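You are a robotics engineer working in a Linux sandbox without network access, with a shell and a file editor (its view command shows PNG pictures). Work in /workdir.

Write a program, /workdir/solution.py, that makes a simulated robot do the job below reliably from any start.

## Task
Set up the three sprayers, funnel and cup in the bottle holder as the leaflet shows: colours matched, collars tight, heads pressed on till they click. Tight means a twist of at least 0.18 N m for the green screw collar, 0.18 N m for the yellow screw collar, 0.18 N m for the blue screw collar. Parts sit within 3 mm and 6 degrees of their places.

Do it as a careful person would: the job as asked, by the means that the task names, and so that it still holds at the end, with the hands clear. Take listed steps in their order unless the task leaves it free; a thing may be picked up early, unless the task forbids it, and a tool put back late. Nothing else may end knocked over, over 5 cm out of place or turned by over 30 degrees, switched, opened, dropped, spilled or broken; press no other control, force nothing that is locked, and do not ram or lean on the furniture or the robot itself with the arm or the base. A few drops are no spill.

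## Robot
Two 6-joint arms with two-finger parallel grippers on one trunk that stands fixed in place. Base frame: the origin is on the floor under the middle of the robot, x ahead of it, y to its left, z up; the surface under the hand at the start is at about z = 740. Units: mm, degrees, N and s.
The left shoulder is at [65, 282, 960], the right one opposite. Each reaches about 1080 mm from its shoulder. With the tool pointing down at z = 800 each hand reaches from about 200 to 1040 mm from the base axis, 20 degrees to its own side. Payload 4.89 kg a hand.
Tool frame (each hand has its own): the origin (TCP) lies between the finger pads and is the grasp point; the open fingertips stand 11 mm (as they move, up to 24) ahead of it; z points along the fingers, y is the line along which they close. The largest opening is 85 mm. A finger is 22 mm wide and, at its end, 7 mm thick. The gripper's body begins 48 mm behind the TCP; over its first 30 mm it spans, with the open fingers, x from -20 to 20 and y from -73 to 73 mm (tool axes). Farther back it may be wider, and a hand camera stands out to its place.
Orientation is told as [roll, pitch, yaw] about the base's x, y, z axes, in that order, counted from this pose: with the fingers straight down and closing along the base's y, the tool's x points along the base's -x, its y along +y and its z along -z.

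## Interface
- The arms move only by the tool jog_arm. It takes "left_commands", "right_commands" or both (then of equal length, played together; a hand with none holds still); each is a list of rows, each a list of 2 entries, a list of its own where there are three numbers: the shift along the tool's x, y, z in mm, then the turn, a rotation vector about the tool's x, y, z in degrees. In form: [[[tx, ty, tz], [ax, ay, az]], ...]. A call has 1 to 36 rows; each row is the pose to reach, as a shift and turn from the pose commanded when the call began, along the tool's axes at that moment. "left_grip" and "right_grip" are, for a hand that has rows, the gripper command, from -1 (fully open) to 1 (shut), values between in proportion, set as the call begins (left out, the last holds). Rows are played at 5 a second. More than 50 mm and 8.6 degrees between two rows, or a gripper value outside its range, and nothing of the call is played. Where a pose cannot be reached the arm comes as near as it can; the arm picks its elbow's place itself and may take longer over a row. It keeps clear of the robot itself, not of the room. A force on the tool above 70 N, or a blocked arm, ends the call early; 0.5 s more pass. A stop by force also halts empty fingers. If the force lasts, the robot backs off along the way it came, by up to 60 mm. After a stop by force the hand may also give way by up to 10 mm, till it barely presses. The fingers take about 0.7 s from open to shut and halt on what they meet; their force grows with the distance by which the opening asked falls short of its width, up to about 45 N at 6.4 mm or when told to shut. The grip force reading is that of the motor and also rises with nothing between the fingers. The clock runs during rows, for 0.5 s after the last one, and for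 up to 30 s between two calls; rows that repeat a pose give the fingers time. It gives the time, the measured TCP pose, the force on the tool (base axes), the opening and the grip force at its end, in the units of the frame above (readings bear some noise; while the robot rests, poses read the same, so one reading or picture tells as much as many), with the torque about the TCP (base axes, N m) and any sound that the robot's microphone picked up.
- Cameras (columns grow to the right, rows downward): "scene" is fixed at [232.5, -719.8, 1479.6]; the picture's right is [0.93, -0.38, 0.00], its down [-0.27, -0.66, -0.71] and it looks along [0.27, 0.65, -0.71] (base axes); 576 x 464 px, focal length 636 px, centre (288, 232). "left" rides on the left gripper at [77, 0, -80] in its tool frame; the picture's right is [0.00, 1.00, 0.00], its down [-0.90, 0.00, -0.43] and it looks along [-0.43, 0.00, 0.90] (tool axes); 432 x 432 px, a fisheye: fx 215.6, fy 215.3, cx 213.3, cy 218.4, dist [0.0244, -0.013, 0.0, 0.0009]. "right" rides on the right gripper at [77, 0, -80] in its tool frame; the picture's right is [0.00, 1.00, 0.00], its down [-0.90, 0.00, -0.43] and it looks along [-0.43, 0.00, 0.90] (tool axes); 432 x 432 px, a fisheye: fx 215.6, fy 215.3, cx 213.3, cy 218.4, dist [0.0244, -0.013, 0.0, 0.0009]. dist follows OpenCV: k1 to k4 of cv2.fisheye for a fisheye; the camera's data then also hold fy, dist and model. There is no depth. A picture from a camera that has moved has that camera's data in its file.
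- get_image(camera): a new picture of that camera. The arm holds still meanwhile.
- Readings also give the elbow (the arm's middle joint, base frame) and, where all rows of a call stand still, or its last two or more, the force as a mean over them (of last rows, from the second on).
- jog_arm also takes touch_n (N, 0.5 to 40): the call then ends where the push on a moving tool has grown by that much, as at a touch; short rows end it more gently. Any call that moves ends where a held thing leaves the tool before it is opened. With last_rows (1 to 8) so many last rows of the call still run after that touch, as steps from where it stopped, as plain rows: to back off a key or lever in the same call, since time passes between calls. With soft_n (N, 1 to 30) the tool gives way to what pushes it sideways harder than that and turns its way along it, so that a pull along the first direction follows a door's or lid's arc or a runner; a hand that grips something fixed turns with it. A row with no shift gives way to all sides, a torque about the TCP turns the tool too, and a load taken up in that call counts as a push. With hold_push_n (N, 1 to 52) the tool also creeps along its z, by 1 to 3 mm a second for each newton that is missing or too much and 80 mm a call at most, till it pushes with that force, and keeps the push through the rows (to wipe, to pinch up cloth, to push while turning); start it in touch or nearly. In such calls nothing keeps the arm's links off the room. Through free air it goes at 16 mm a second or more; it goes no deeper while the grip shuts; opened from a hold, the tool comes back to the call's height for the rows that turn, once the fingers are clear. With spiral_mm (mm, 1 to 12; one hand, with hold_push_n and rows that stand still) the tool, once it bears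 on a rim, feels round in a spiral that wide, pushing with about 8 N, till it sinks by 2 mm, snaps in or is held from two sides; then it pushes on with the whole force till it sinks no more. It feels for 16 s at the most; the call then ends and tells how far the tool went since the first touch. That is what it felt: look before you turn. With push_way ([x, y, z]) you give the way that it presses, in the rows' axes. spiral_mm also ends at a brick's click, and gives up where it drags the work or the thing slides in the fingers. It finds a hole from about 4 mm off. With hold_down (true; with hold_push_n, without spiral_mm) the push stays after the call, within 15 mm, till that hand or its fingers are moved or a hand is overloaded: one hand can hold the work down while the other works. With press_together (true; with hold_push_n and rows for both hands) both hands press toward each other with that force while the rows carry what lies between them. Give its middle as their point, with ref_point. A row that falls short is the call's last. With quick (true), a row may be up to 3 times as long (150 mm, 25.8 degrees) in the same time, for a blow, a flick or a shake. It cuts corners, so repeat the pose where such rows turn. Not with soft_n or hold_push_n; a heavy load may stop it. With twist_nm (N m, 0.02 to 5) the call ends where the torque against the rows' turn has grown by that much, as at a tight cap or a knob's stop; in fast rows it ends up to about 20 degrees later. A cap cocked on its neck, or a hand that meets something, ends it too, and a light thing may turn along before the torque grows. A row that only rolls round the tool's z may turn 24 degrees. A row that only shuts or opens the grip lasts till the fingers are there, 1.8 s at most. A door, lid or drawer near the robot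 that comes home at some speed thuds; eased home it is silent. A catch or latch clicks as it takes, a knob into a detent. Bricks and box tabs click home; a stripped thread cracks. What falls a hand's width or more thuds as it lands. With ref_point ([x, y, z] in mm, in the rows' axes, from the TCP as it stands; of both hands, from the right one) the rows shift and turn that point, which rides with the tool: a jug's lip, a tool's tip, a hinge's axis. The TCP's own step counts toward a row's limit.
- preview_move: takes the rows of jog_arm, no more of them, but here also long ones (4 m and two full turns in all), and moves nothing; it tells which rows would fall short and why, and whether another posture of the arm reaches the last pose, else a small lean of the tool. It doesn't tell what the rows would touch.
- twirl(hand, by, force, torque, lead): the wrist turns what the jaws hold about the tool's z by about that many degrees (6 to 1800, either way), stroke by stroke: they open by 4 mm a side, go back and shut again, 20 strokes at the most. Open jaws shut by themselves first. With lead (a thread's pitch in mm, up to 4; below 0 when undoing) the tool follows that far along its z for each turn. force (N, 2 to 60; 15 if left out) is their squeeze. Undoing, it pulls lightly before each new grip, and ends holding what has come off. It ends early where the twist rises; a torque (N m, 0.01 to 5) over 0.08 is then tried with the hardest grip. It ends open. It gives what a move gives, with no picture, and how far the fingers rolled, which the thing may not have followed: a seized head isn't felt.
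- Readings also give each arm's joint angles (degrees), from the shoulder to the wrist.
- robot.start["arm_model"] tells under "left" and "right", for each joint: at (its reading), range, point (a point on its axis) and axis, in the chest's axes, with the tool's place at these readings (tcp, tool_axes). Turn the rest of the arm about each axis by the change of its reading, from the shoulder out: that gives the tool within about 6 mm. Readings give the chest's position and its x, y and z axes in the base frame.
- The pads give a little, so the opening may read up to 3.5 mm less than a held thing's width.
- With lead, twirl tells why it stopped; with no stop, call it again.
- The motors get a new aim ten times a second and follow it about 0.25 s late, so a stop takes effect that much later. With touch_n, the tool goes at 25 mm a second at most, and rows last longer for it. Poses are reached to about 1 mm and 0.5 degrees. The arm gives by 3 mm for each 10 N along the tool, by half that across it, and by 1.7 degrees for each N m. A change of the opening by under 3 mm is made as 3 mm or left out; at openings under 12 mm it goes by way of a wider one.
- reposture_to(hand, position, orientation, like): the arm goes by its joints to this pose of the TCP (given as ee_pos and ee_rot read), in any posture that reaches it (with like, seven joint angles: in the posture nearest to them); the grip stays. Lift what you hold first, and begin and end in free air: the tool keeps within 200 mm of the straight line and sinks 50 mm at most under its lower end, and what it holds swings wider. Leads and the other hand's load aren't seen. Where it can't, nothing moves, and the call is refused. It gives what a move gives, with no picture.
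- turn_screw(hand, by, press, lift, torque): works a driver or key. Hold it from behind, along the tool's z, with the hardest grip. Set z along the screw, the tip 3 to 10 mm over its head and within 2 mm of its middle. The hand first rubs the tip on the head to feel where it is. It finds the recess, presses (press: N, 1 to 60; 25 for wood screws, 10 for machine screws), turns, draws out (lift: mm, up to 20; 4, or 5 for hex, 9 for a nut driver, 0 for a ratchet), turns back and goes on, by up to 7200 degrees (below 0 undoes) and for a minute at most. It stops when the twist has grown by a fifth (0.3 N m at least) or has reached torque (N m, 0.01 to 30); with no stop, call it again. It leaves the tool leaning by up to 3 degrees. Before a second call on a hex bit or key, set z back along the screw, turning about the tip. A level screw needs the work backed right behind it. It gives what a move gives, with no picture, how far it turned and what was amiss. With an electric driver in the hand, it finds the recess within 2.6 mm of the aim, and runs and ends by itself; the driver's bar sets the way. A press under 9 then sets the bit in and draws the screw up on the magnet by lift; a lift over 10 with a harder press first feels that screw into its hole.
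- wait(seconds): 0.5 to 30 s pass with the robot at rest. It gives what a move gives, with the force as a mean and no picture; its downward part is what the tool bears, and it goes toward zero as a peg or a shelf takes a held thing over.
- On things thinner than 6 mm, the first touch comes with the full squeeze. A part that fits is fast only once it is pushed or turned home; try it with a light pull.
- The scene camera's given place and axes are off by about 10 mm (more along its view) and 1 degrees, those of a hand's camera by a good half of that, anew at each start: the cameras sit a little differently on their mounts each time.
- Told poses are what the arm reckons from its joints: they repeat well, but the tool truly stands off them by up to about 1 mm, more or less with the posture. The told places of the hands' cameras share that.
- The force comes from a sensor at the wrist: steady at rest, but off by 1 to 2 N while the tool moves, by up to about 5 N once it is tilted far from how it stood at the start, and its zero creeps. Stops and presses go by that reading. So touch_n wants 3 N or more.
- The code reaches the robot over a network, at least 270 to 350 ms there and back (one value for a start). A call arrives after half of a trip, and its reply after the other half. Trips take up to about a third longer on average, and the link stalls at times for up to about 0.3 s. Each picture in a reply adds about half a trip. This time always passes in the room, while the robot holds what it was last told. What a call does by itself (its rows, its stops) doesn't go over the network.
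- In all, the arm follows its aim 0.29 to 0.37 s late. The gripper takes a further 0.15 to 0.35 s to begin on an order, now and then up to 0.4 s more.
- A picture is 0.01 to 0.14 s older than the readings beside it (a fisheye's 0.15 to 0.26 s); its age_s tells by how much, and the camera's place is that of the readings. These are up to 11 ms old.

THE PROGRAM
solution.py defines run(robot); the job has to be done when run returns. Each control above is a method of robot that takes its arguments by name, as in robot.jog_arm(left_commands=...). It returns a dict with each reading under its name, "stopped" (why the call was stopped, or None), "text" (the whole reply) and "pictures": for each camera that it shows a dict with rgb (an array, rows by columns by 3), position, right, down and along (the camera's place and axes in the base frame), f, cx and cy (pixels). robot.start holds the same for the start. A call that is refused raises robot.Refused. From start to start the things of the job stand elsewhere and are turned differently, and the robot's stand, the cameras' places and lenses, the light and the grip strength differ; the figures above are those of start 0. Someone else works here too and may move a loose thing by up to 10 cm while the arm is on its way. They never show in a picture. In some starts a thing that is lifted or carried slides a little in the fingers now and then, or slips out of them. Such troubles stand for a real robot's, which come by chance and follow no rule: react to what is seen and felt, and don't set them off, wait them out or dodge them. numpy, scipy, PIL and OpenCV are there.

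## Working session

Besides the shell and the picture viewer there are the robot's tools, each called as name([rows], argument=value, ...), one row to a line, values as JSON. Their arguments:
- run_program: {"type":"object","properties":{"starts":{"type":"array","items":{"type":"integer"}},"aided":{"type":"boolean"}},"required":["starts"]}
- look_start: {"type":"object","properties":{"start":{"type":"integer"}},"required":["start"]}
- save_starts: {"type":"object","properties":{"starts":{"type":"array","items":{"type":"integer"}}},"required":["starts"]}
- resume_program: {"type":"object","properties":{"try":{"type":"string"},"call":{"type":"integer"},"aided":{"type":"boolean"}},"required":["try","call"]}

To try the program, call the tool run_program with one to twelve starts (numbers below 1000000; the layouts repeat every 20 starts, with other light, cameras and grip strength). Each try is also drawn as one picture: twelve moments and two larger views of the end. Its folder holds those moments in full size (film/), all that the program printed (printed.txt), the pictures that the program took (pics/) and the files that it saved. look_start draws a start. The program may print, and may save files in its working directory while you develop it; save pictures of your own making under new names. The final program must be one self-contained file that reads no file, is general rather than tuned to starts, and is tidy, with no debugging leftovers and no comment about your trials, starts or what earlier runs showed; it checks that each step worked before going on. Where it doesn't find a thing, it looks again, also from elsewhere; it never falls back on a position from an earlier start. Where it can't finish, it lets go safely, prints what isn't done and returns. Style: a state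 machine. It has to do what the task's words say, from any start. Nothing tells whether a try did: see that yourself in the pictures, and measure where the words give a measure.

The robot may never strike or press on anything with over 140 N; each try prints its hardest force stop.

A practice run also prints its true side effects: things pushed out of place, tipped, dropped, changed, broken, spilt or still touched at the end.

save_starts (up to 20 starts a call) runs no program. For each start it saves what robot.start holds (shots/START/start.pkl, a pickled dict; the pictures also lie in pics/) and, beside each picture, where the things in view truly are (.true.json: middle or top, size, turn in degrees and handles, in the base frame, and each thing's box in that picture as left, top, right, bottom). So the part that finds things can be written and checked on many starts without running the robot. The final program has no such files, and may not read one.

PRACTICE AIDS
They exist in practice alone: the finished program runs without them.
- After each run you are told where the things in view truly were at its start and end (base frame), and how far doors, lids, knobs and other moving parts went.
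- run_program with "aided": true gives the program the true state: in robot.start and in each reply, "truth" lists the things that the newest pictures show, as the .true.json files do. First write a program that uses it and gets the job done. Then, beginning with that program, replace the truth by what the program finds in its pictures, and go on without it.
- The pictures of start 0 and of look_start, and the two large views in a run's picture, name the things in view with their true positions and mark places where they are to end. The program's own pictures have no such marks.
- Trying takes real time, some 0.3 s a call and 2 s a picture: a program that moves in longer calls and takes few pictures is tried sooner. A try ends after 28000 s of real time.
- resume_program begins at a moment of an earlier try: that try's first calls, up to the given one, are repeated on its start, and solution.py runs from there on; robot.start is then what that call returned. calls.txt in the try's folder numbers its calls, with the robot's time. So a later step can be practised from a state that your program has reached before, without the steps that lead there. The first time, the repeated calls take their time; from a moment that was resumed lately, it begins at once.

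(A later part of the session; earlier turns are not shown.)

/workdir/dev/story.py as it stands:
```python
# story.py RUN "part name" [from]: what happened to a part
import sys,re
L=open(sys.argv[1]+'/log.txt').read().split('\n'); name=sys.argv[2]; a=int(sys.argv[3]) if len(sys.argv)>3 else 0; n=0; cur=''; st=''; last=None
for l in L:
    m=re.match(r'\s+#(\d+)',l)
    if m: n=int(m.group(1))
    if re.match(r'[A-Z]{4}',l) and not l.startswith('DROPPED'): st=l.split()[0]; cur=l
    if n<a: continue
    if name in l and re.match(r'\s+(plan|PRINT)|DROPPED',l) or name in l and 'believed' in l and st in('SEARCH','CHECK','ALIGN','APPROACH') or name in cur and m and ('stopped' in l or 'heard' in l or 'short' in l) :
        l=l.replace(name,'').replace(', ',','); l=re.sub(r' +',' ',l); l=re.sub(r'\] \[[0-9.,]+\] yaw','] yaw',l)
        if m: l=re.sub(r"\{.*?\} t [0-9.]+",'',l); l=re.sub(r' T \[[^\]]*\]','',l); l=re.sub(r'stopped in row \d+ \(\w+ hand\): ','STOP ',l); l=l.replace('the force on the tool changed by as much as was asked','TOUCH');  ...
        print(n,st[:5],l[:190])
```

run_program(starts=[3,4,7,8,10,11,12,14,16,17], aided=true)

```text
start 3: the program ran to its end; ended at 2872 s after 730 calls; force stops 0; side effects: none; picture: runs/021_start3/film.png
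truly, at the start (base frame, mm): green bottle middle [766.0, 58.0, 800.0], turned -78.0 degrees; green neck ring middle [515.0, 97.0, 745.0], turned -97.0 degrees; dip tube middle [681.0, 304.0, 811.0], turned -86.0 degrees; yellow bottle middle [886.0, 324.0, 800.0], turned -9.0 degrees; yellow neck ring middle [392.0, 152.0, 745.0], turned 24.0 degrees; dip tube middle [738.0, 308.0, 811.0], turned -86.0 degrees; blue bottle middle [764.0, 208.0, 800.0], turned -32.0 degrees; blue neck ring middle [591.0, 166.0, 745.0], turned -94.0 degrees; dip tube middle [795.0, 312.0, 811.0], turned -86.0 degrees; dosing cup middle [391.0, -274.0, 768.0], turned -44.0 degrees; small red funnel middle [594.0, 290.0, 771.0], turned -50.0 degrees; green screw collar middle [477.0, -59.0, 757.0], turned -131.0 degrees; green spray head middle [681.0, -229.0, 796.0], turned -96.0 degrees; yellow screw collar middle [436.0, -120.0, 757.0], turned 80.0 degrees; yellow spray head middle [532.0, -213.0, 796.0], turned -96.0 degrees; blue screw collar middle [479.0, 166.0, 757.0], turned -87.0 degrees
truly, at the end (base frame, mm): green bottle middle [680.0, 90.0, 806.0], turned -90.0 degrees; green neck ring middle [679.0, 91.0, 849.0], turned -94.0 degrees; yellow bottle middle [679.0, 0.0, 806.0], turned 89.0 degrees; yellow neck ring middle [680.0, 0.0, 849.0], turned -15.0 degrees; blue bottle middle [680.0, -90.0, 806.0], turned 2.0 degrees; blue neck ring middle [680.0, -90.0, 849.0], turned -146.0 degrees; dosing cup middle [612.0, 44.0, 774.0], turned -13.0 degrees; small red funnel middle [613.0, -45.0, 782.0], turned 105.0 degrees; green screw collar middle [680.0, 90.0, 874.0], turned 8.0 degrees; green spray head middle [680.0, 80.0, 897.0], turned -90.0 degrees; yellow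 screw collar middle [679.0, 0.0, 874.0], turned 69.0 degrees; yellow spray head middle [679.0, -11.0, 897.0], turned -90.0 degrees; blue screw collar middle [680.0, -90.0, 874.0], turned -134.0 degrees; blue spray head middle [411.0, -180.0, 751.0], turned -60.0 degrees; vacuum motor unit middle [580.0, -450.0, 808.0], turned -90.0 degrees; new filter middle [500.0, -560.0, 770.0], turned -90.0 degrees
The funnel is not in the fingers.
The funnel is not in the fingers.
The green bottle is not in the fingers.
The yellow bottle is not in the fingers.
The yellow neck ring is not in the fingers.
The blue dip tube is not in the fingers.
The green screw collar is not in the fingers.
The blue spray head is not in the fingers.
The green spray head is not in the fingers.
The blue spray head is no longer where it was.
The green spray head has slid in the fingers.
GAVE UP the blue spray head cannot be brought to its place
The sprayer set is complete.

start 4: the program ran to its end; ended at 4243 s after 978 calls; force stops 0; side effects: none; picture: runs/021_start4/film.png
truly, at the start (base frame, mm): green bottle middle [765.0, 187.0, 800.0], turned 117.0 degrees; green neck ring middle [419.0, 327.0, 745.0], turned 59.0 degrees; dip tube middle [658.0, 350.0, 811.0], turned -90.0 degrees; yellow bottle middle [880.0, 354.0, 800.0], turned 97.0 degrees; yellow neck ring middle [480.0, 171.0, 745.0], turned 161.0 degrees; dip tube middle [715.0, 350.0, 811.0], turned -90.0 degrees; blue bottle middle [341.0, 180.0, 800.0], turned 79.0 degrees; blue neck ring middle [509.0, -89.0, 745.0], turned 19.0 degrees; dip tube middle [772.0, 350.0, 811.0], turned -90.0 degrees; dosing cup middle [519.0, 104.0, 768.0], turned -155.0 degrees; small red funnel middle [568.0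, 370.0, 771.0], turned -37.0 degrees; green screw collar middle [515.0, 29.0, 757.0], turned -81.0 degrees; green spray head middle [661.0, -177.0, 796.0], turned -84.0 degrees; yellow screw collar middle [407.0, 18.0, 757.0], turned 158.0 degrees; yellow spray head middle [511.0, -192.0, 796.0], turned -84.0 degrees; blue screw collar middle [434.0, 93.0, 757.0], turned -148.0 degrees
truly, at the end (base frame, mm): green bottle middle [680.0, 141.0, 806.0], turned 90.0 degrees; green neck ring middle [680.0, 141.0, 849.0], turned 45.0 degrees; yellow bottle middle [680.0, 51.0, 806.0], turned 91.0 degrees; yellow neck ring middle [679.0, 51.0, 849.0], turned 162.0 degrees; blue bottle middle [679.0, -40.0, 806.0], turned -91.0 degrees; blue neck ring middle [680.0, -39.0, 849.0], turned -151.0 degrees; dosing cup middle [613.0, 95.0, 774.0], turned -155.0 degrees; small red funnel middle [613.0, 5.0, 782.0], turned -77.0 degrees; green screw collar middle [680.0, 141.0, 874.0], turned -83.0 degrees; green spray head middle [680.0, 130.0, 897.0], turned -90.0 degrees; yellow screw collar middle [680.0, 51.0, 874.0], turned 153.0 degrees; yellow spray head middle [680.0, 39.0, 897.0], turned -90.0 degrees; blue screw collar middle [679.0, -40.0, 880.0], turned 34.0 degrees; blue spray head middle [606.0, -151.0, 796.0], turned -66.0 degrees; vacuum motor unit middle [580.0, -400.0, 808.0], turned -90.0 degrees; new filter middle [500.0, -510.0, 770.0], turned -90.0 degrees
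The blue bottle is not in the fingers.
The blue bottle is not in the fingers.
The blue bottle has slid in the fingers.
The yellow bottle is not in the fingers.
The blue screw collar has slid in the fingers.
GAVE UP the blue screw collar cannot be brought to its place
GAVE UP the blue dip tube was not found
GAVE UP the blue neck ring cannot be brought to its place
The sprayer set is complete.

start 7: the program ran to its end; ended at 2267 s after 616 calls; force stops 0; side effects: none; picture: runs/021_start7/film.png
truly, at the start (base frame, mm): green bottle middle [797.0, 185.0, 800.0], turned 4.0 degrees; green neck ring middle [615.0, 186.0, 745.0], turned -12.0 degrees; dip tube middle [816.0, 352.0, 811.0], turned -108.0 degrees; yellow bottle middle [683.0, 304.0, 800.0], turned 40.0 degrees; yellow neck ring middle [565.0, -116.0, 745.0], turned 140.0 degrees; dip tube middle [870.0, 334.0, 811.0], turned -108.0 degrees; blue bottle middle [795.0, 45.0, 800.0], turned 113.0 degrees; blue neck ring middle [416.0, -118.0, 745.0], turned 119.0 degrees; dip tube middle [925.0, 317.0, 811.0], turned -108.0 degrees; dosing cup middle [467.0, -207.0, 768.0], turned -98.0 degrees; small red funnel middle [539.0, 186.0, 771.0], turned -80.0 degrees; green screw collar middle [612.0, -25.0, 757.0], turned 140.0 degrees; green spray head middle [820.0, -168.0, 796.0], turned -78.0 degrees; yellow screw collar middle [422.0, 179.0, 757.0], turned -34.0 degrees; yellow spray head middle [673.0, -200.0, 796.0], turned -78.0 degrees; blue screw collar middle [550.0, -193.0, 757.0], turned -11.0 degrees
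truly, at the end (base frame, mm): green bottle middle [730.0, 141.0, 806.0], turned 1.0 degrees; green neck ring middle [729.0, 140.0, 849.0], turned -10.0 degrees; yellow bottle middle [730.0, 51.0, 806.0], turned 0.0 degrees; yellow neck ring middle [729.0, 51.0, 849.0], turned 155.0 degrees; dip tube middle [810.0, 191.0, 748.0], turned 170.0 degrees; blue bottle middle [730.0, -39.0, 806.0], turned 91.0 degrees; blue neck ring middle [730.0, -39.0, 849.0], turned 95.0 degrees; dosing cup middle [663.0, 95.0, 774.0], turned -69.0 degrees; small red funnel middle [663.0, 5.0, 782.0], turned -95.0 degrees; green screw collar middle [730.0, 141.0, 874.0], turned 157.0 degrees; green spray head middle [730.0, 130.0, 897.0], turned -90.0 degrees; yellow screw collar middle [422.0, 179.0, 757.0], turned -34.0 degrees; yellow spray head middle [673.0, -216.0, 796.0], turned -77.0 degrees; blue screw collar middle [730.0, -39.0, 874.0], turned 30.0 degrees; blue spray head middle [730.0, -50.0, 897.0], turned -90.0 degrees; new filter middle [550.0, -510.0, 770.0], turned -90.0 degrees
The cup is no longer where it was.
The blue bottle has slid in the fingers.
The yellow dip tube is not in the fingers.
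The blue dip tube is not in the fingers.
GAVE UP the yellow dip tube cannot be brought to its place
The blue screw collar is not in the fingers.
The hand met something on its way to the blue screw collar.
The hand met something on its way to the blue screw collar.
The hand met something on its way to the blue screw collar.
The hand met something on its way to the blue screw collar.
The hand met something on its way to the blue screw collar.
The hand met something on its way to the blue screw collar.
The green screw collar is not in the fingers.
The sprayer set is complete.

start 8: the program ran to its end; ended at 2763 s after 729 calls; force stops 0; side effects: sv clogged tipped; sv clogged was pushed out of place; picture: runs/021_start8/film.png
truly, at the start (base frame, mm): green bottle middle [514.0, 181.0, 800.0], turned -85.0 degrees; green neck ring middle [812.0, 92.0, 745.0], turned -142.0 degrees; dip tube middle [702.0, 317.0, 811.0], turned -66.0 degrees; yellow bottle middle [787.0, 187.0, 800.0], turned 17.0 degrees; yellow neck ring middle [470.0, 350.0, 745.0], turned 173.0 degrees; dip tube middle [754.0, 341.0, 811.0], turned -66.0 degrees; blue bottle middle [615.0, 194.0, 800.0], turned -148.0 degrees; blue neck ring middle [551.0, 62.0, 745.0], turned 38.0 degrees; dip tube middle [806.0, 365.0, 811.0], turned -66.0 degrees; dosing cup middle [535.0, -311.0, 768.0], turned -3.0 degrees; small red funnel middle [442.0, 151.0, 771.0], turned 179.0 degrees; green screw collar middle [797.0, -108.0, 757.0], turned 26.0 degrees; green spray head middle [801.0, -220.0, 796.0], turned -94.0 degrees; yellow screw collar middle [501.0, -39.0, 757.0], turned -41.0 degrees; yellow spray head middle [652.0, -211.0, 796.0], turned -94.0 degrees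; blue screw collar middle [490.0, -127.0, 757.0], turned -95.0 degrees
truly, at the end (base frame, mm): green bottle middle [731.0, 140.0, 806.0], turned -90.0 degrees; green neck ring middle [731.0, 139.0, 849.0], turned -150.0 degrees; yellow bottle middle [729.0, 49.0, 806.0], turned 0.0 degrees; yellow neck ring middle [729.0, 49.0, 849.0], turned 144.0 degrees; blue bottle middle [731.0, -41.0, 806.0], turned 180.0 degrees; blue neck ring middle [730.0, -41.0, 849.0], turned 25.0 degrees; dosing cup middle [662.0, 96.0, 774.0], turned 26.0 degrees; small red funnel middle [663.0, 5.0, 782.0], turned 165.0 degrees; green screw collar middle [731.0, 140.0, 874.0], turned 7.0 degrees; green spray head middle [429.0, 140.0, 767.0], turned 1.0 degrees; yellow screw collar middle [729.0, 49.0, 874.0], turned -67.0 degrees; yellow spray head middle [729.0, 39.0, 897.0], turned -90.0 degrees; blue screw collar middle [731.0, -41.0, 874.0], turned -115.0 degrees; blue spray head middle [731.0, -51.0, 897.0], turned -90.0 degrees; new filter middle [550.0, -510.0, 770.0], turned -90.0 degrees; vacuum motor unit middle [630.0, -400.0, 808.0], turned -90.0 degrees
The yellow screw collar is not in the fingers.
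The yellow spray head is not in the fingers.
The green spray head is not in the fingers.
The green spray head is not in the fingers.
GAVE UP the green spray head cannot be brought to its place
The yellow spray head is no longer where it was.
The sprayer set is complete.

start 10: the program ran to its end; ended at 3727 s after 927 calls; force stops 0; side effects: none; picture: runs/021_start10/film.png
truly, at the start (base frame, mm): green bottle middle [461.0, 49.0, 800.0], turned 162.0 degrees; green neck ring middle [503.0, -64.0, 745.0], turned -102.0 degrees; dip tube middle [606.0, 279.0, 811.0], turned -77.0 degrees; yellow bottle middle [761.0, -25.0, 800.0], turned 21.0 degrees; yellow neck ring middle [387.0, 21.0, 745.0], turned 73.0 degrees; dip tube middle [661.0, 293.0, 811.0], turned -77.0 degrees; blue bottle middle [795.0, 276.0, 800.0], turned 162.0 degrees; blue neck ring middle [383.0, -93.0, 745.0], turned 148.0 degrees; dip tube middle [717.0, 306.0, 811.0], turned -77.0 degrees; dosing cup middle [399.0, -221.0, 768.0], turned 135.0 degrees; small red funnel middle [553.0, 176.0, 771.0], turned 65.0 degrees; green screw collar middle [755.0, -269.0, 757.0], turned 24.0 degrees; green spray head middle [662.0, -240.0, 796.0], turned -105.0 degrees; yellow screw collar middle [535.0, 105.0, 757.0], turned -29.0 degrees; yellow spray head middle [517.0, -202.0, 796.0], turned -105.0 degrees; blue screw collar middle [717.0, 157.0, 757.0], turned -164.0 degrees
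truly, at the end (base frame, mm): green bottle middle [680.0, 91.0, 806.0], turned -179.0 degrees; green neck ring middle [680.0, 91.0, 849.0], turned -87.0 degrees; dip tube middle [606.0, 279.0, 811.0], turned -77.0 degrees; yellow bottle middle [680.0, -1.0, 806.0], turned 0.0 degrees; yellow neck ring middle [679.0, -1.0, 849.0], turned 55.0 degrees; blue bottle middle [410.0, -220.0, 762.0], turned 52.0 degrees; blue neck ring middle [383.0, -93.0, 745.0], turned 148.0 degrees; dosing cup middle [613.0, 46.0, 774.0], turned 152.0 degrees; small red funnel middle [665.0, -75.0, 784.0], turned -50.0 degrees; green screw collar middle [680.0, 91.0, 874.0], turned 132.0 degrees; green spray head middle [680.0, 79.0, 897.0], turned -91.0 degrees; yellow screw collar middle [680.0, -1.0, 874.0], turned -180.0 degrees; yellow spray head middle [680.0, -11.0, 897.0], turned -90.0 degrees; blue screw collar middle [717.0, 157.0, 757.0], turned -164.0 degrees; blue spray head middle [589.0, -211.0, 796.0], turned 141.0 degrees; vacuum motor unit middle [580.0, -450.0, 808.0], turned -90.0 degrees
The funnel is not in the fingers.
The funnel is not in the fingers.
GAVE UP the funnel cannot be brought to its place
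The blue bottle is not in the fingers.
The blue bottle has slid in the fingers.
The blue bottle has slid in the fingers.
The blue bottle has slid in the fingers.
The blue spray head is not in the fingers.
The green spray head is not in the fingers.
GAVE UP the blue bottle cannot be brought to its place
The yellow screw collar is not in the fingers.
The yellow spray head is not in the fingers.
The sprayer set is complete.

start 11: the program ran to its end; ended at 2861 s after 742 calls; force stops 0; side effects: none; picture: runs/021_start11/film.png
truly, at the start (base frame, mm): green bottle middle [759.0, -33.0, 800.0], turned -90.0 degrees; green neck ring middle [502.0, 326.0, 745.0], turned -20.0 degrees; dip tube middle [661.0, 289.0, 811.0], turned -72.0 degrees; yellow bottle middle [387.0, 191.0, 800.0], turned -155.0 degrees; yellow neck ring middle [493.0, 155.0, 745.0], turned -84.0 degrees; dip tube middle [716.0, 306.0, 811.0], turned -72.0 degrees; blue bottle middle [414.0, 278.0, 800.0], turned -140.0 degrees; blue neck ring middle [761.0, 198.0, 745.0], turned 98.0 degrees; dip tube middle [770.0, 323.0, 811.0], turned -72.0 degrees; dosing cup middle [557.0, -325.0, 768.0], turned 136.0 degrees; small red funnel middle [427.0, -83.0, 771.0], turned -159.0 degrees; green screw collar middle [479.0, -284.0, 757.0], turned 155.0 degrees; green spray head middle [773.0, -194.0, 796.0], turned -88.0 degrees; yellow screw collar middle [318.0, -106.0, 757.0], turned -5.0 degrees; yellow spray head middle [623.0, -200.0, 796.0], turned -88.0 degrees; blue screw collar middle [737.0, 56.0, 757.0], turned 130.0 degrees
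truly, at the end (base frame, mm): green bottle middle [680.0, 90.0, 806.0], turned -89.0 degrees; green neck ring middle [681.0, 89.0, 849.0], turned -35.0 degrees; yellow bottle middle [680.0, 0.0, 806.0], turned -179.0 degrees; yellow neck ring middle [680.0, -1.0, 849.0], turned -98.0 degrees; blue bottle middle [679.0, -91.0, 806.0], turned -180.0 degrees; blue neck ring middle [680.0, -91.0, 849.0], turned 98.0 degrees; dip tube middle [660.0, 247.0, 749.0], turned 53.0 degrees; dosing cup middle [612.0, 45.0, 774.0], turned -134.0 degrees; small red funnel middle [613.0, -45.0, 782.0], turned -160.0 degrees; green screw collar middle [479.0, -284.0, 757.0], turned 155.0 degrees; green spray head middle [771.0, -194.0, 796.0], turned -88.0 degrees; yellow screw collar middle [680.0, 0.0, 874.0], turned -45.0 degrees; yellow spray head middle [680.0, -11.0, 897.0], turned -90.0 degrees; blue screw collar middle [679.0, -91.0, 874.0], turned -84.0 degrees; blue spray head middle [679.0, -101.0, 897.0], turned -91.0 degrees; vacuum motor unit middle [580.0, -450.0, 808.0], turned -90.0 degrees
The blue neck ring is not in the fingers.
The green dip tube is not in the fingers.
The green dip tube is no longer where it was.
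GAVE UP the green dip tube was not found
The yellow screw collar is not in the fingers.
The blue screw collar is not in the fingers.
The blue spray head is not in the fingers.
The sprayer set is complete.

start 12: the program ran to its end; ended at 4117 s after 998 calls; force stops 0; side effects: none; picture: runs/021_start12/film.png
truly, at the start (base frame, mm): green bottle middle [729.0, 174.0, 800.0], turned -175.0 degrees; green neck ring middle [813.0, 2.0, 745.0], turned -96.0 degrees; dip tube middle [719.0, 261.0, 811.0], turned -82.0 degrees; yellow bottle middle [798.0, 118.0, 800.0], turned -96.0 degrees; yellow neck ring middle [375.0, 78.0, 745.0], turned 67.0 degrees; dip tube middle [776.0, 269.0, 811.0], turned -82.0 degrees; blue bottle middle [538.0, 291.0, 800.0], turned 77.0 degrees; blue neck ring middle [529.0, 97.0, 745.0], turned -39.0 degrees; dip tube middle [832.0, 277.0, 811.0], turned -82.0 degrees; dosing cup middle [573.0, -1.0, 768.0], turned 58.0 degrees; small red funnel middle [721.0, -46.0, 777.0], turned 81.0 degrees; green screw collar middle [828.0, -164.0, 757.0], turned -14.0 degrees; green spray head middle [824.0, -273.0, 796.0], turned -86.0 degrees; yellow screw collar middle [568.0, -265.0, 757.0], turned 47.0 degrees; yellow spray head middle [674.0, -283.0, 796.0], turned -86.0 degrees; blue screw collar middle [812.0, -88.0, 757.0], turned 60.0 degrees
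truly, at the end (base frame, mm): green bottle middle [731.0, 40.0, 806.0], turned -90.0 degrees; green neck ring middle [730.0, 40.0, 849.0], turned -106.0 degrees; dip tube middle [731.0, -140.0, 816.0], turned -120.0 degrees; yellow bottle middle [730.0, -50.0, 806.0], turned -89.0 degrees; yellow neck ring middle [730.0, -50.0, 849.0], turned 37.0 degrees; dip tube middle [592.0, 176.0, 748.0], turned -27.0 degrees; blue bottle middle [730.0, -140.0, 806.0], turned 91.0 degrees; blue neck ring middle [731.0, -141.0, 849.0], turned -73.0 degrees; dip tube middle [730.0, -51.0, 816.0], turned 40.0 degrees; dosing cup middle [664.0, -5.0, 774.0], turned 58.0 degrees; small red funnel middle [663.0, -95.0, 782.0], turned 82.0 degrees; green screw collar middle [828.0, -164.0, 757.0], turned -14.0 degrees; green spray head middle [824.0, -273.0, 796.0], turned -86.0 degrees; yellow screw collar middle [730.0, -50.0, 874.0], turned 45.0 degrees; yellow spray head middle [730.0, -61.0, 897.0], turned -90.0 degrees; blue screw collar middle [730.0, -140.0, 874.0], turned -51.0 degrees
The green bottle has slid in the fingers.
The blue neck ring is not in the fingers.
The blue neck ring is not in the fingers.
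The green dip tube is not in the fingers.
The green dip tube is no longer where it was.
The green dip tube is no longer where it was.
The green dip tube is no longer where it was.
The green dip tube is no longer where it was.
GAVE UP the green dip tube was not found
The yellow dip tube is not in the fingers.
The yellow dip tube has slid in the fingers.
The yellow screw collar is not in the fingers.
The blue screw collar is not in the fingers.
The sprayer set is complete.

start 14: the program ran to its end; ended at 3151 s after 833 calls; force stops 0; side effects: none; picture: runs/021_start14/film.png
truly, at the start (base frame, mm): green bottle middle [765.0, 16.0, 800.0], turned 15.0 degrees; green neck ring middle [356.0, -166.0, 745.0], turned 125.0 degrees; dip tube middle [766.0, 165.0, 811.0], turned -82.0 degrees; yellow bottle middle [893.0, 273.0, 800.0], turned -67.0 degrees; yellow neck ring middle [340.0, -5.0, 745.0], turned 73.0 degrees; dip tube middle [823.0, 172.0, 811.0], turned -82.0 degrees; blue bottle middle [443.0, -10.0, 800.0], turned 154.0 degrees; blue neck ring middle [531.0, -265.0, 745.0], turned -50.0 degrees; dip tube middle [879.0, 180.0, 811.0], turned -82.0 degrees; dosing cup middle [490.0, -341.0, 768.0], turned -173.0 degrees; small red funnel middle [437.0, -113.0, 771.0], turned 15.0 degrees; green screw collar middle [739.0, -186.0, 757.0], turned -47.0 degrees; green spray head middle [763.0, -321.0, 796.0], turned -90.0 degrees; yellow screw collar middle [526.0, -180.0, 757.0], turned -168.0 degrees; yellow spray head middle [613.0, -322.0, 796.0], turned -90.0 degrees; blue screw collar middle [354.0, -298.0, 757.0], turned -67.0 degrees
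truly, at the end (base frame, mm): green bottle middle [680.0, -9.0, 806.0], turned -1.0 degrees; green neck ring middle [680.0, -9.0, 849.0], turned 142.0 degrees; dip tube middle [679.0, -100.0, 816.0], turned -154.0 degrees; yellow bottle middle [680.0, -100.0, 806.0], turned 0.0 degrees; yellow neck ring middle [680.0, -99.0, 849.0], turned 44.0 degrees; dip tube middle [681.0, -189.0, 816.0], turned -104.0 degrees; blue bottle middle [680.0, -189.0, 806.0], turned 90.0 degrees; blue neck ring middle [681.0, -189.0, 849.0], turned -33.0 degrees; dip tube middle [755.0, 37.0, 748.0], turned -164.0 degrees; dosing cup middle [614.0, -54.0, 774.0], turned -158.0 degrees; small red funnel middle [613.0, -145.0, 782.0], turned 2.0 degrees; green screw collar middle [429.0, -239.0, 757.0], turned -47.0 degrees; green spray head middle [763.0, -321.0, 796.0], turned -90.0 degrees; yellow screw collar middle [680.0, -100.0, 874.0], turned 159.0 degrees; yellow spray head middle [448.0, -160.0, 767.0], turned 40.0 degrees; blue screw collar middle [680.0, -189.0, 874.0], turned -64.0 degrees
The yellow dip tube is not in the fingers.
The green dip tube is not in the fingers.
GAVE UP the green dip tube was not found
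The yellow screw collar is not in the fingers.
The yellow spray head is not in the fingers.
The blue spray head is not in the fingers.
The hand met something on its way to the blue spray head.
The hand met something on its way to the blue spray head.
GAVE UP the yellow spray head cannot be brought to its place
The sprayer set is complete.

start 16: the program ran to its end; ended at 2679 s after 667 calls; force stops 0; side effects: none; picture: runs/021_start16/film.png
truly, at the start (base frame, mm): green bottle middle [797.0, -48.0, 800.0], turned -110.0 degrees; green neck ring middle [596.0, 17.0, 745.0], turned 85.0 degrees; dip tube middle [738.0, 375.0, 811.0], turned -111.0 degrees; yellow bottle middle [796.0, 127.0, 800.0], turned 98.0 degrees; yellow neck ring middle [620.0, 371.0, 745.0], turned 150.0 degrees; dip tube middle [791.0, 355.0, 811.0], turned -111.0 degrees; blue bottle middle [601.0, 89.0, 800.0], turned -27.0 degrees; blue neck ring middle [543.0, 226.0, 745.0], turned -82.0 degrees; dip tube middle [844.0, 334.0, 811.0], turned -111.0 degrees; dosing cup middle [534.0, -201.0, 768.0], turned 61.0 degrees; small red funnel middle [411.0, 49.0, 771.0], turned -6.0 degrees; green screw collar middle [660.0, 237.0, 757.0], turned 68.0 degrees; green spray head middle [753.0, -168.0, 796.0], turned -85.0 degrees; yellow screw collar middle [468.0, 160.0, 757.0], turned -108.0 degrees; yellow spray head middle [604.0, -181.0, 796.0], turned -85.0 degrees; blue screw collar middle [561.0, -68.0, 757.0], turned -123.0 degrees
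truly, at the end (base frame, mm): green bottle middle [731.0, 140.0, 806.0], turned -90.0 degrees; green neck ring middle [730.0, 140.0, 849.0], turned 84.0 degrees; dip tube middle [731.0, 140.0, 816.0], turned -165.0 degrees; yellow bottle middle [731.0, 51.0, 806.0], turned 90.0 degrees; yellow neck ring middle [730.0, 50.0, 849.0], turned 120.0 degrees; blue bottle middle [730.0, -40.0, 806.0], turned -90.0 degrees; blue neck ring middle [730.0, -40.0, 849.0], turned -52.0 degrees; dosing cup middle [664.0, 96.0, 774.0], turned 76.0 degrees; small red funnel middle [663.0, 5.0, 782.0], turned -14.0 degrees; green screw collar middle [697.0, 477.0, 756.0], turned -147.0 degrees; green spray head middle [748.0, -169.0, 796.0], turned -85.0 degrees; yellow screw collar middle [731.0, 51.0, 874.0], turned -86.0 degrees; yellow spray head middle [430.0, 140.0, 767.0], turned 169.0 degrees; blue screw collar middle [730.0, -40.0, 874.0], turned -143.0 degrees; blue spray head middle [730.0, -51.0, 897.0], turned -90.0 degrees; new filter middle [550.0, -510.0, 770.0], turned -90.0 degrees
The funnel is not in the fingers.
The green bottle has slid in the fingers.
The green screw collar is not in the fingers.
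The yellow screw collar is not in the fingers.
The hand met something on its way to the green screw collar.
The hand met something on its way to the green screw collar.
The hand met something on its way to the green screw collar.
The hand met something on its way to the green screw collar.
The hand met something on its way to the green screw collar.
The hand met something on its way to the green screw collar.
The hand met something on its way to the green screw collar.
The hand met something on its way to the green screw collar.
The hand met something on its way to the green screw collar.
The hand met something on its way to the green screw collar.
The hand met something on its way to the green screw collar.
GAVE UP the green screw collar cannot be brought to its place
The blue spray head is not in the fingers.
The yellow spray head is not in the fingers.
GAVE UP the yellow spray head cannot be brought to its place
The sprayer set is complete.

start 17: the program ran to its end; ended at 1038 s after 322 calls; force stops 0; side effects: none; picture: runs/021_start17/film.png
truly, at the start (base frame, mm): green bottle middle [628.0, 136.0, 800.0], turned -11.0 degrees; green neck ring middle [536.0, 44.0, 745.0], turned 131.0 degrees; dip tube middle [807.0, 293.0, 811.0], turned -100.0 degrees; yellow bottle middle [719.0, 209.0, 800.0], turned -104.0 degrees; yellow neck ring middle [821.0, 201.0, 745.0], turned 178.0 degrees; dip tube middle [863.0, 283.0, 811.0], turned -100.0 degrees; blue bottle middle [508.0, 244.0, 800.0], turned -2.0 degrees; blue neck ring middle [707.0, 288.0, 745.0], turned 176.0 degrees; dip tube middle [919.0, 273.0, 811.0], turned -100.0 degrees; dosing cup middle [530.0, -271.0, 768.0], turned 88.0 degrees; small red funnel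 middle [541.0, 165.0, 771.0], turned 136.0 degrees; green screw collar middle [842.0, -74.0, 757.0], turned -78.0 degrees; green spray head middle [821.0, -231.0, 796.0], turned -94.0 degrees; yellow screw collar middle [645.0, -14.0, 757.0], turned 82.0 degrees; yellow spray head middle [672.0, -221.0, 796.0], turned -94.0 degrees; blue screw collar middle [558.0, -68.0, 757.0], turned 48.0 degrees
truly, at the end (base frame, mm): green bottle middle [780.0, 91.0, 806.0], turned 2.0 degrees; green neck ring middle [779.0, 91.0, 849.0], turned 148.0 degrees; dip tube middle [807.0, 293.0, 811.0], turned -100.0 degrees; yellow bottle middle [780.0, 0.0, 806.0], turned -90.0 degrees; yellow neck ring middle [780.0, -1.0, 849.0], turned 121.0 degrees; dip tube middle [781.0, 0.0, 816.0], turned -120.0 degrees; blue bottle middle [780.0, -90.0, 806.0], turned -89.0 degrees; blue neck ring middle [748.0, -45.0, 785.0], turned 106.0 degrees; dosing cup middle [713.0, 45.0, 774.0], turned 118.0 degrees; small red funnel middle [713.0, -45.0, 782.0], turned 145.0 degrees; green screw collar middle [780.0, 91.0, 874.0], turned -52.0 degrees; green spray head middle [780.0, 80.0, 897.0], turned -89.0 degrees; yellow screw collar middle [780.0, 0.0, 874.0], turned 61.0 degrees; yellow spray head middle [780.0, -11.0, 897.0], turned -90.0 degrees; blue screw collar middle [558.0, -68.0, 757.0], turned 48.0 degrees; blue spray head middle [747.0, -226.0, 796.0], turned -96.0 degrees
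The blue neck ring is not in the fingers.
GAVE UP the blue neck ring cannot be brought to its place
The yellow spray head is not in the fingers.
The sprayer set is complete.
```

```bash
cd /workdir/dev && cat ../runs/021_*/log.txt | grep -c DROPPED; python story.py ../runs/021_start4 "blue screw collar" | head -24
```

```text
44
312 CHOOS  plan 0.14 left pick [433. 92.5 768.2] hold [ 0 0 14] 33 leans [0,0] place 0.0 [678.7 -40.1 864. ] tilt 0
314 APPRO  believed [433.4 92.7 757.4] tilt 0 truth [434.0,93.0,757.0] yaw -148.0 tilt 0
320 ALIGN  believed [678.6 -39.6 908.7] tilt 0 truth [680.0,-40.0,909.0] yaw -148.0 tilt 0
321 INSER  #321 jog_arm left 10  [677.4,-40.1,902.5] [-0.1,0.2,-30.0] F [0.4,-0.1,-1.0] op 32.8 STOP TOUCH
325 CHECK  believed [676.4 -40. 881.6] tilt 0 MISSING truth [708.0,-171.0,757.0] yaw 178.0 tilt 116
342 SEARC  believed [ 703.2 -161.6 763.7] tilt 59 truth [708.0,-171.0,757.0] yaw 178.0 tilt 116
342 CHOOS  plan 13.05 right pick [ 711.3 -173.4 770.9] hold [ 0 0 14] 33 leans [51,18] place 7.612536841095893 [ 410. -282.4 756.6] tilt 59
346 APPRO  believed [ 703.7 -161.4 763.7] tilt 59 truth [708.0,-171.0,757.0] yaw 178.0 tilt 116
353 ALIGN  believed [ 409. -298.5 771.2] tilt 90 truth [411.0,-280.0,768.0] yaw 0.0 tilt 88
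354 INSER  #354 jog_arm right 7  [410.1,-291.2,776.6] [-0.2,17.9,90.1] F [0.4,0.5,-1.0] op 34.1 STOP TOUCH
357 CHECK  believed [ 410. -300.8 756.6] tilt 90 MISSING truth [410.0,-281.0,762.0] yaw 0.0 tilt 90
375 SEARC  believed [ 408.2 -281. 762.8] tilt 90 truth [410.0,-281.0,762.0] yaw 0.0 tilt 90
375 CHOOS  plan 3.63 right pick [ 408. -268.9 776.7] hold [ 0 0 14] 33 leans [48,42] place 0.0 [678.7 -40.1 864. ] tilt 90
377 APPRO  believed [ 408.5 -280.6 762.8] tilt 90 truth [410.0,-281.0,762.0] yaw 0.0 tilt 90
384 ALIGN  PRINT The has slid in the fingers.
384 ALIGN  believed [679.3 -39.3 900.2] tilt 22 truth [679.0,-40.0,908.0] yaw -33.0 tilt 48
385 INSER  #385 jog_arm right 12  [657.7,-51.5,914.3] [-0.3,-63.1,30.3] F [1.0,-1.0,1.6] op 32.8 STOP TOUCH
389 CHECK  believed [676.4 -39.9 881.6] tilt 0 MISSING truth [692.0,-41.0,790.0] yaw -74.0 tilt 104
407 SEARC  believed [686.3 -44.9 802. ] tilt 2 truth [692.0,-41.0,790.0] yaw -74.0 tilt 104
407 CHOOS  PRINT GAVE UP the cannot be brought to its place
```

```bash
cd /workdir/dev && python story.py ../runs/021_start3 "blue spray head" | grep -v APPRO | cut -c1-150 | head -22; echo; python story.py ../runs/021_start8 "green spray head" | grep -v APPRO | cut -c1-150| head -22
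```

```text
502 CHOOS  plan 0.23 right pick [ 607.4 -210.4 826.2] hold [ 0 0 31] 22 leans [3,0] place 0.0 [680. -89.1 882.5] tilt 3
510 CARRY DROPPED 4/11 [679.8 -89.2 925.3]
510 CARRY  PRINT The is not in the fingers.
574 CHOOS  plan 5.25 right pick [ 658.3 -188.7 794.7] hold [ 0 0 31] 22 leans [31,36] place 0.0 [680. -89.1 882.5] tilt 57
595 CHOOS  plan 13.69 right pick [ 652. -199.9 794.6] hold [11 0 30] 74 leans [50,0] place 9.559387558512832 [ 391.9 -177.6 751.7] tilt 60
604 INSER  #604 jog_arm right 7  [427.3,-169.9,765.3] [-0.2,-0.2,29.9] F [2.6,0.3,1.4] op 74.8 STOP TOUCH
719 CHOOS  PRINT GAVE UP the cannot be brought to its place

335 CHOOS  plan 1.61 right pick [ 801.7 -215.3 826.9] hold [ 0 0 31] 22 leans [15,12] place 0.0 [729.9 138.8 882.5] tilt 3
344 CARRY DROPPED 15/26 [738.9 95.1 961.1]
344 CARRY  PRINT The is not in the fingers.
363 SEARC  believed [ 827.5 -107.2 750.6] tilt 90 truth [826.0,-106.0,751.0] yaw 110.0 tilt 91
363 CHOOS  plan 13.92 right pick [ 842.1 -101.8 757.3] hold [11 0 30] 74 leans [3,0] place 12.615491615379067 [ 492.4 -218.1 751.7] tilt 90
371 CARRY  #371 jog_arm right 15  [571.7,-168.7,967.0] [-0.2,0.3,51.2] F [0.4,-0.3,-0.7] op 26.5 heard: thud | STOP the held thing left the tool
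371 CARRY  PRINT The is not in the fingers.
391 SEARC  believed [ 585.9 -167.9 749.7] tilt 89 truth [585.0,-168.0,751.0] yaw -4.0 tilt 91
391 CHOOS  plan 4.71 left pick [ 587.2 -143.1 758.6] hold [11 0 30] 74 leans [47,42] place 0.0 [729.9 138.8 882.5] tilt 89
401 ALIGN  believed [730. 127.8 920.3] tilt 0 truth [729.0,128.0,920.0] yaw -90.0 tilt 2
402 INSER  #402 jog_arm left 9  [719.8,127.4,931.8] [0.1,-42.2,0.1] F [1.1,0.1,0.0] op 74.9 STOP TOUCH
405 ALIGN  believed [731.5 132.8 915.6] tilt 0 truth [730.0,134.0,916.0] yaw -90.0 tilt 1
406 INSER  #406 jog_arm left 9  [720.0,127.6,932.3] [-0.2,-42.0,0.2] F [1.0,0.1,-0.3] op 74.9 STOP TOUCH
409 ALIGN  believed [731.7 132.8 916. ] tilt 0 truth [730.0,133.0,916.0] yaw -90.0 tilt 2
410 INSER  #410 jog_arm left 9  [719.2,127.9,932.1] [0.0,-42.0,-0.1] F [1.0,0.1,-0.4] op 74.9 STOP TOUCH
418 CHECK  believed [728.4 127.2 896.9] tilt 0 MISSING truth [694.0,70.0,807.0] yaw 60.0 tilt 174
435 SEARC  believed [693.8 69.4 808.5] tilt 173 truth [694.0,70.0,807.0] yaw 60.0 tilt 174
435 CHOOS  plan 16.65 left pick [683.2 62.5 843.6] hold [-2. -6. 2.] 24 leans [0,0] place 16.0 [425.4 132. 782.7] tilt 173
443 ALIGN  believed [430.7 139.9 781.1] tilt 173 truth [430.0,140.0,779.0] yaw 60.0 tilt 174
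444 INSER  #444 jog_arm left 7  [420.2,133.2,803.6] [-0.1,0.1,-14.9] F [0.6,0.1,1.8] op 22.3 STOP TOUCH
447 CHECK  believed [430.5 139.3 767. ] tilt 173 MISSING truth [430.0,140.0,767.0] yaw 60.0 tilt 174
464 SEARC  believed [430.1 139.2 768. ] tilt 173 truth [430.0,140.0,767.0] yaw 60.0 tilt 174
```

```bash
cd /workdir; ls; ls dev dev/src runs; wc -l dev/src/*.py
```

```text
dev
pics
runs
shots
solution.py
start0
v
dev:
a1.py
a2.py
a3.py
a4.py
a5.py
base.py
build.sh
cache
cam.py
cams0.pkl
data.py
dbg.py
drop1.py
ed.py
final_019.py
geo.py
lib.py
mkresume.py
mont.py
p0.py
p1.py
p2.py
pics.py
rl.py
shapefit.py
short.py
src
story.py
t1.py
t10.py
t11.py
t12.py
t13.py
t14.py
t15.py
t16.py
t17.py
t18.py
t19.py
t2.py
t20.py
t21.py
t22.py
t23.py
t24.py
t25.py
t26.py
t3.py
t4.py
t5.py
t6.py
t7.py
t8.py
t9.py
trace.py
x_tilt.py

dev/src:
00_head.py
10_geometry.py
20_shapes.py
30_vision.py
35_search.py
40_world.py
50_arms.py
60_plan.py
70_job.py

runs:
002_start0
003_start0
004_start0
005_start20
005_start21
005_start22
005_start23
005_start24
005_start25
005_start26
005_start27
005_start28
005_start29
006_start30
006_start31
006_start32
006_start33
006_start34
006_start35
006_start36
006_start37
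006_start38
006_start39
007_start0
008_start0
009_start0
010_start0
011_start0
011_start1
011_start2
012_start3
012_start4
012_start5
012_start6
012_start7
012_start8
013_start0
013_start1
013_start2
013_start5
013_start6
013_start9
014_start10
014_start11
014_start3
014_start4
014_start7
014_start8
015_start12
015_start13
015_start14
015_start15
015_start16
015_start17
015_start18
015_start19
015_start20
015_start23
015_start24
015_start27
016_start19
017_start19
018_start0
018_start1
018_start13
018_start15
018_start2
018_start5
018_start6
018_start9
019_start40
019_start41
019_start42
019_start43
019_start44
019_start45
019_start46
019_start47
019_start48
019_start49
019_start50
019_start51
020_start40
021_start10
021_start11
021_start12
021_start14
021_start16
021_start17
021_start3
021_start4
021_start7
021_start8
   13 dev/src/00_head.py
  191 dev/src/10_geometry.py
  131 dev/src/20_shapes.py
  344 dev/src/30_vision.py
  140 dev/src/35_search.py
  270 dev/src/40_world.py
  131 dev/src/50_arms.py
  219 dev/src/60_plan.py
  356 dev/src/70_job.py
 1795 total
```

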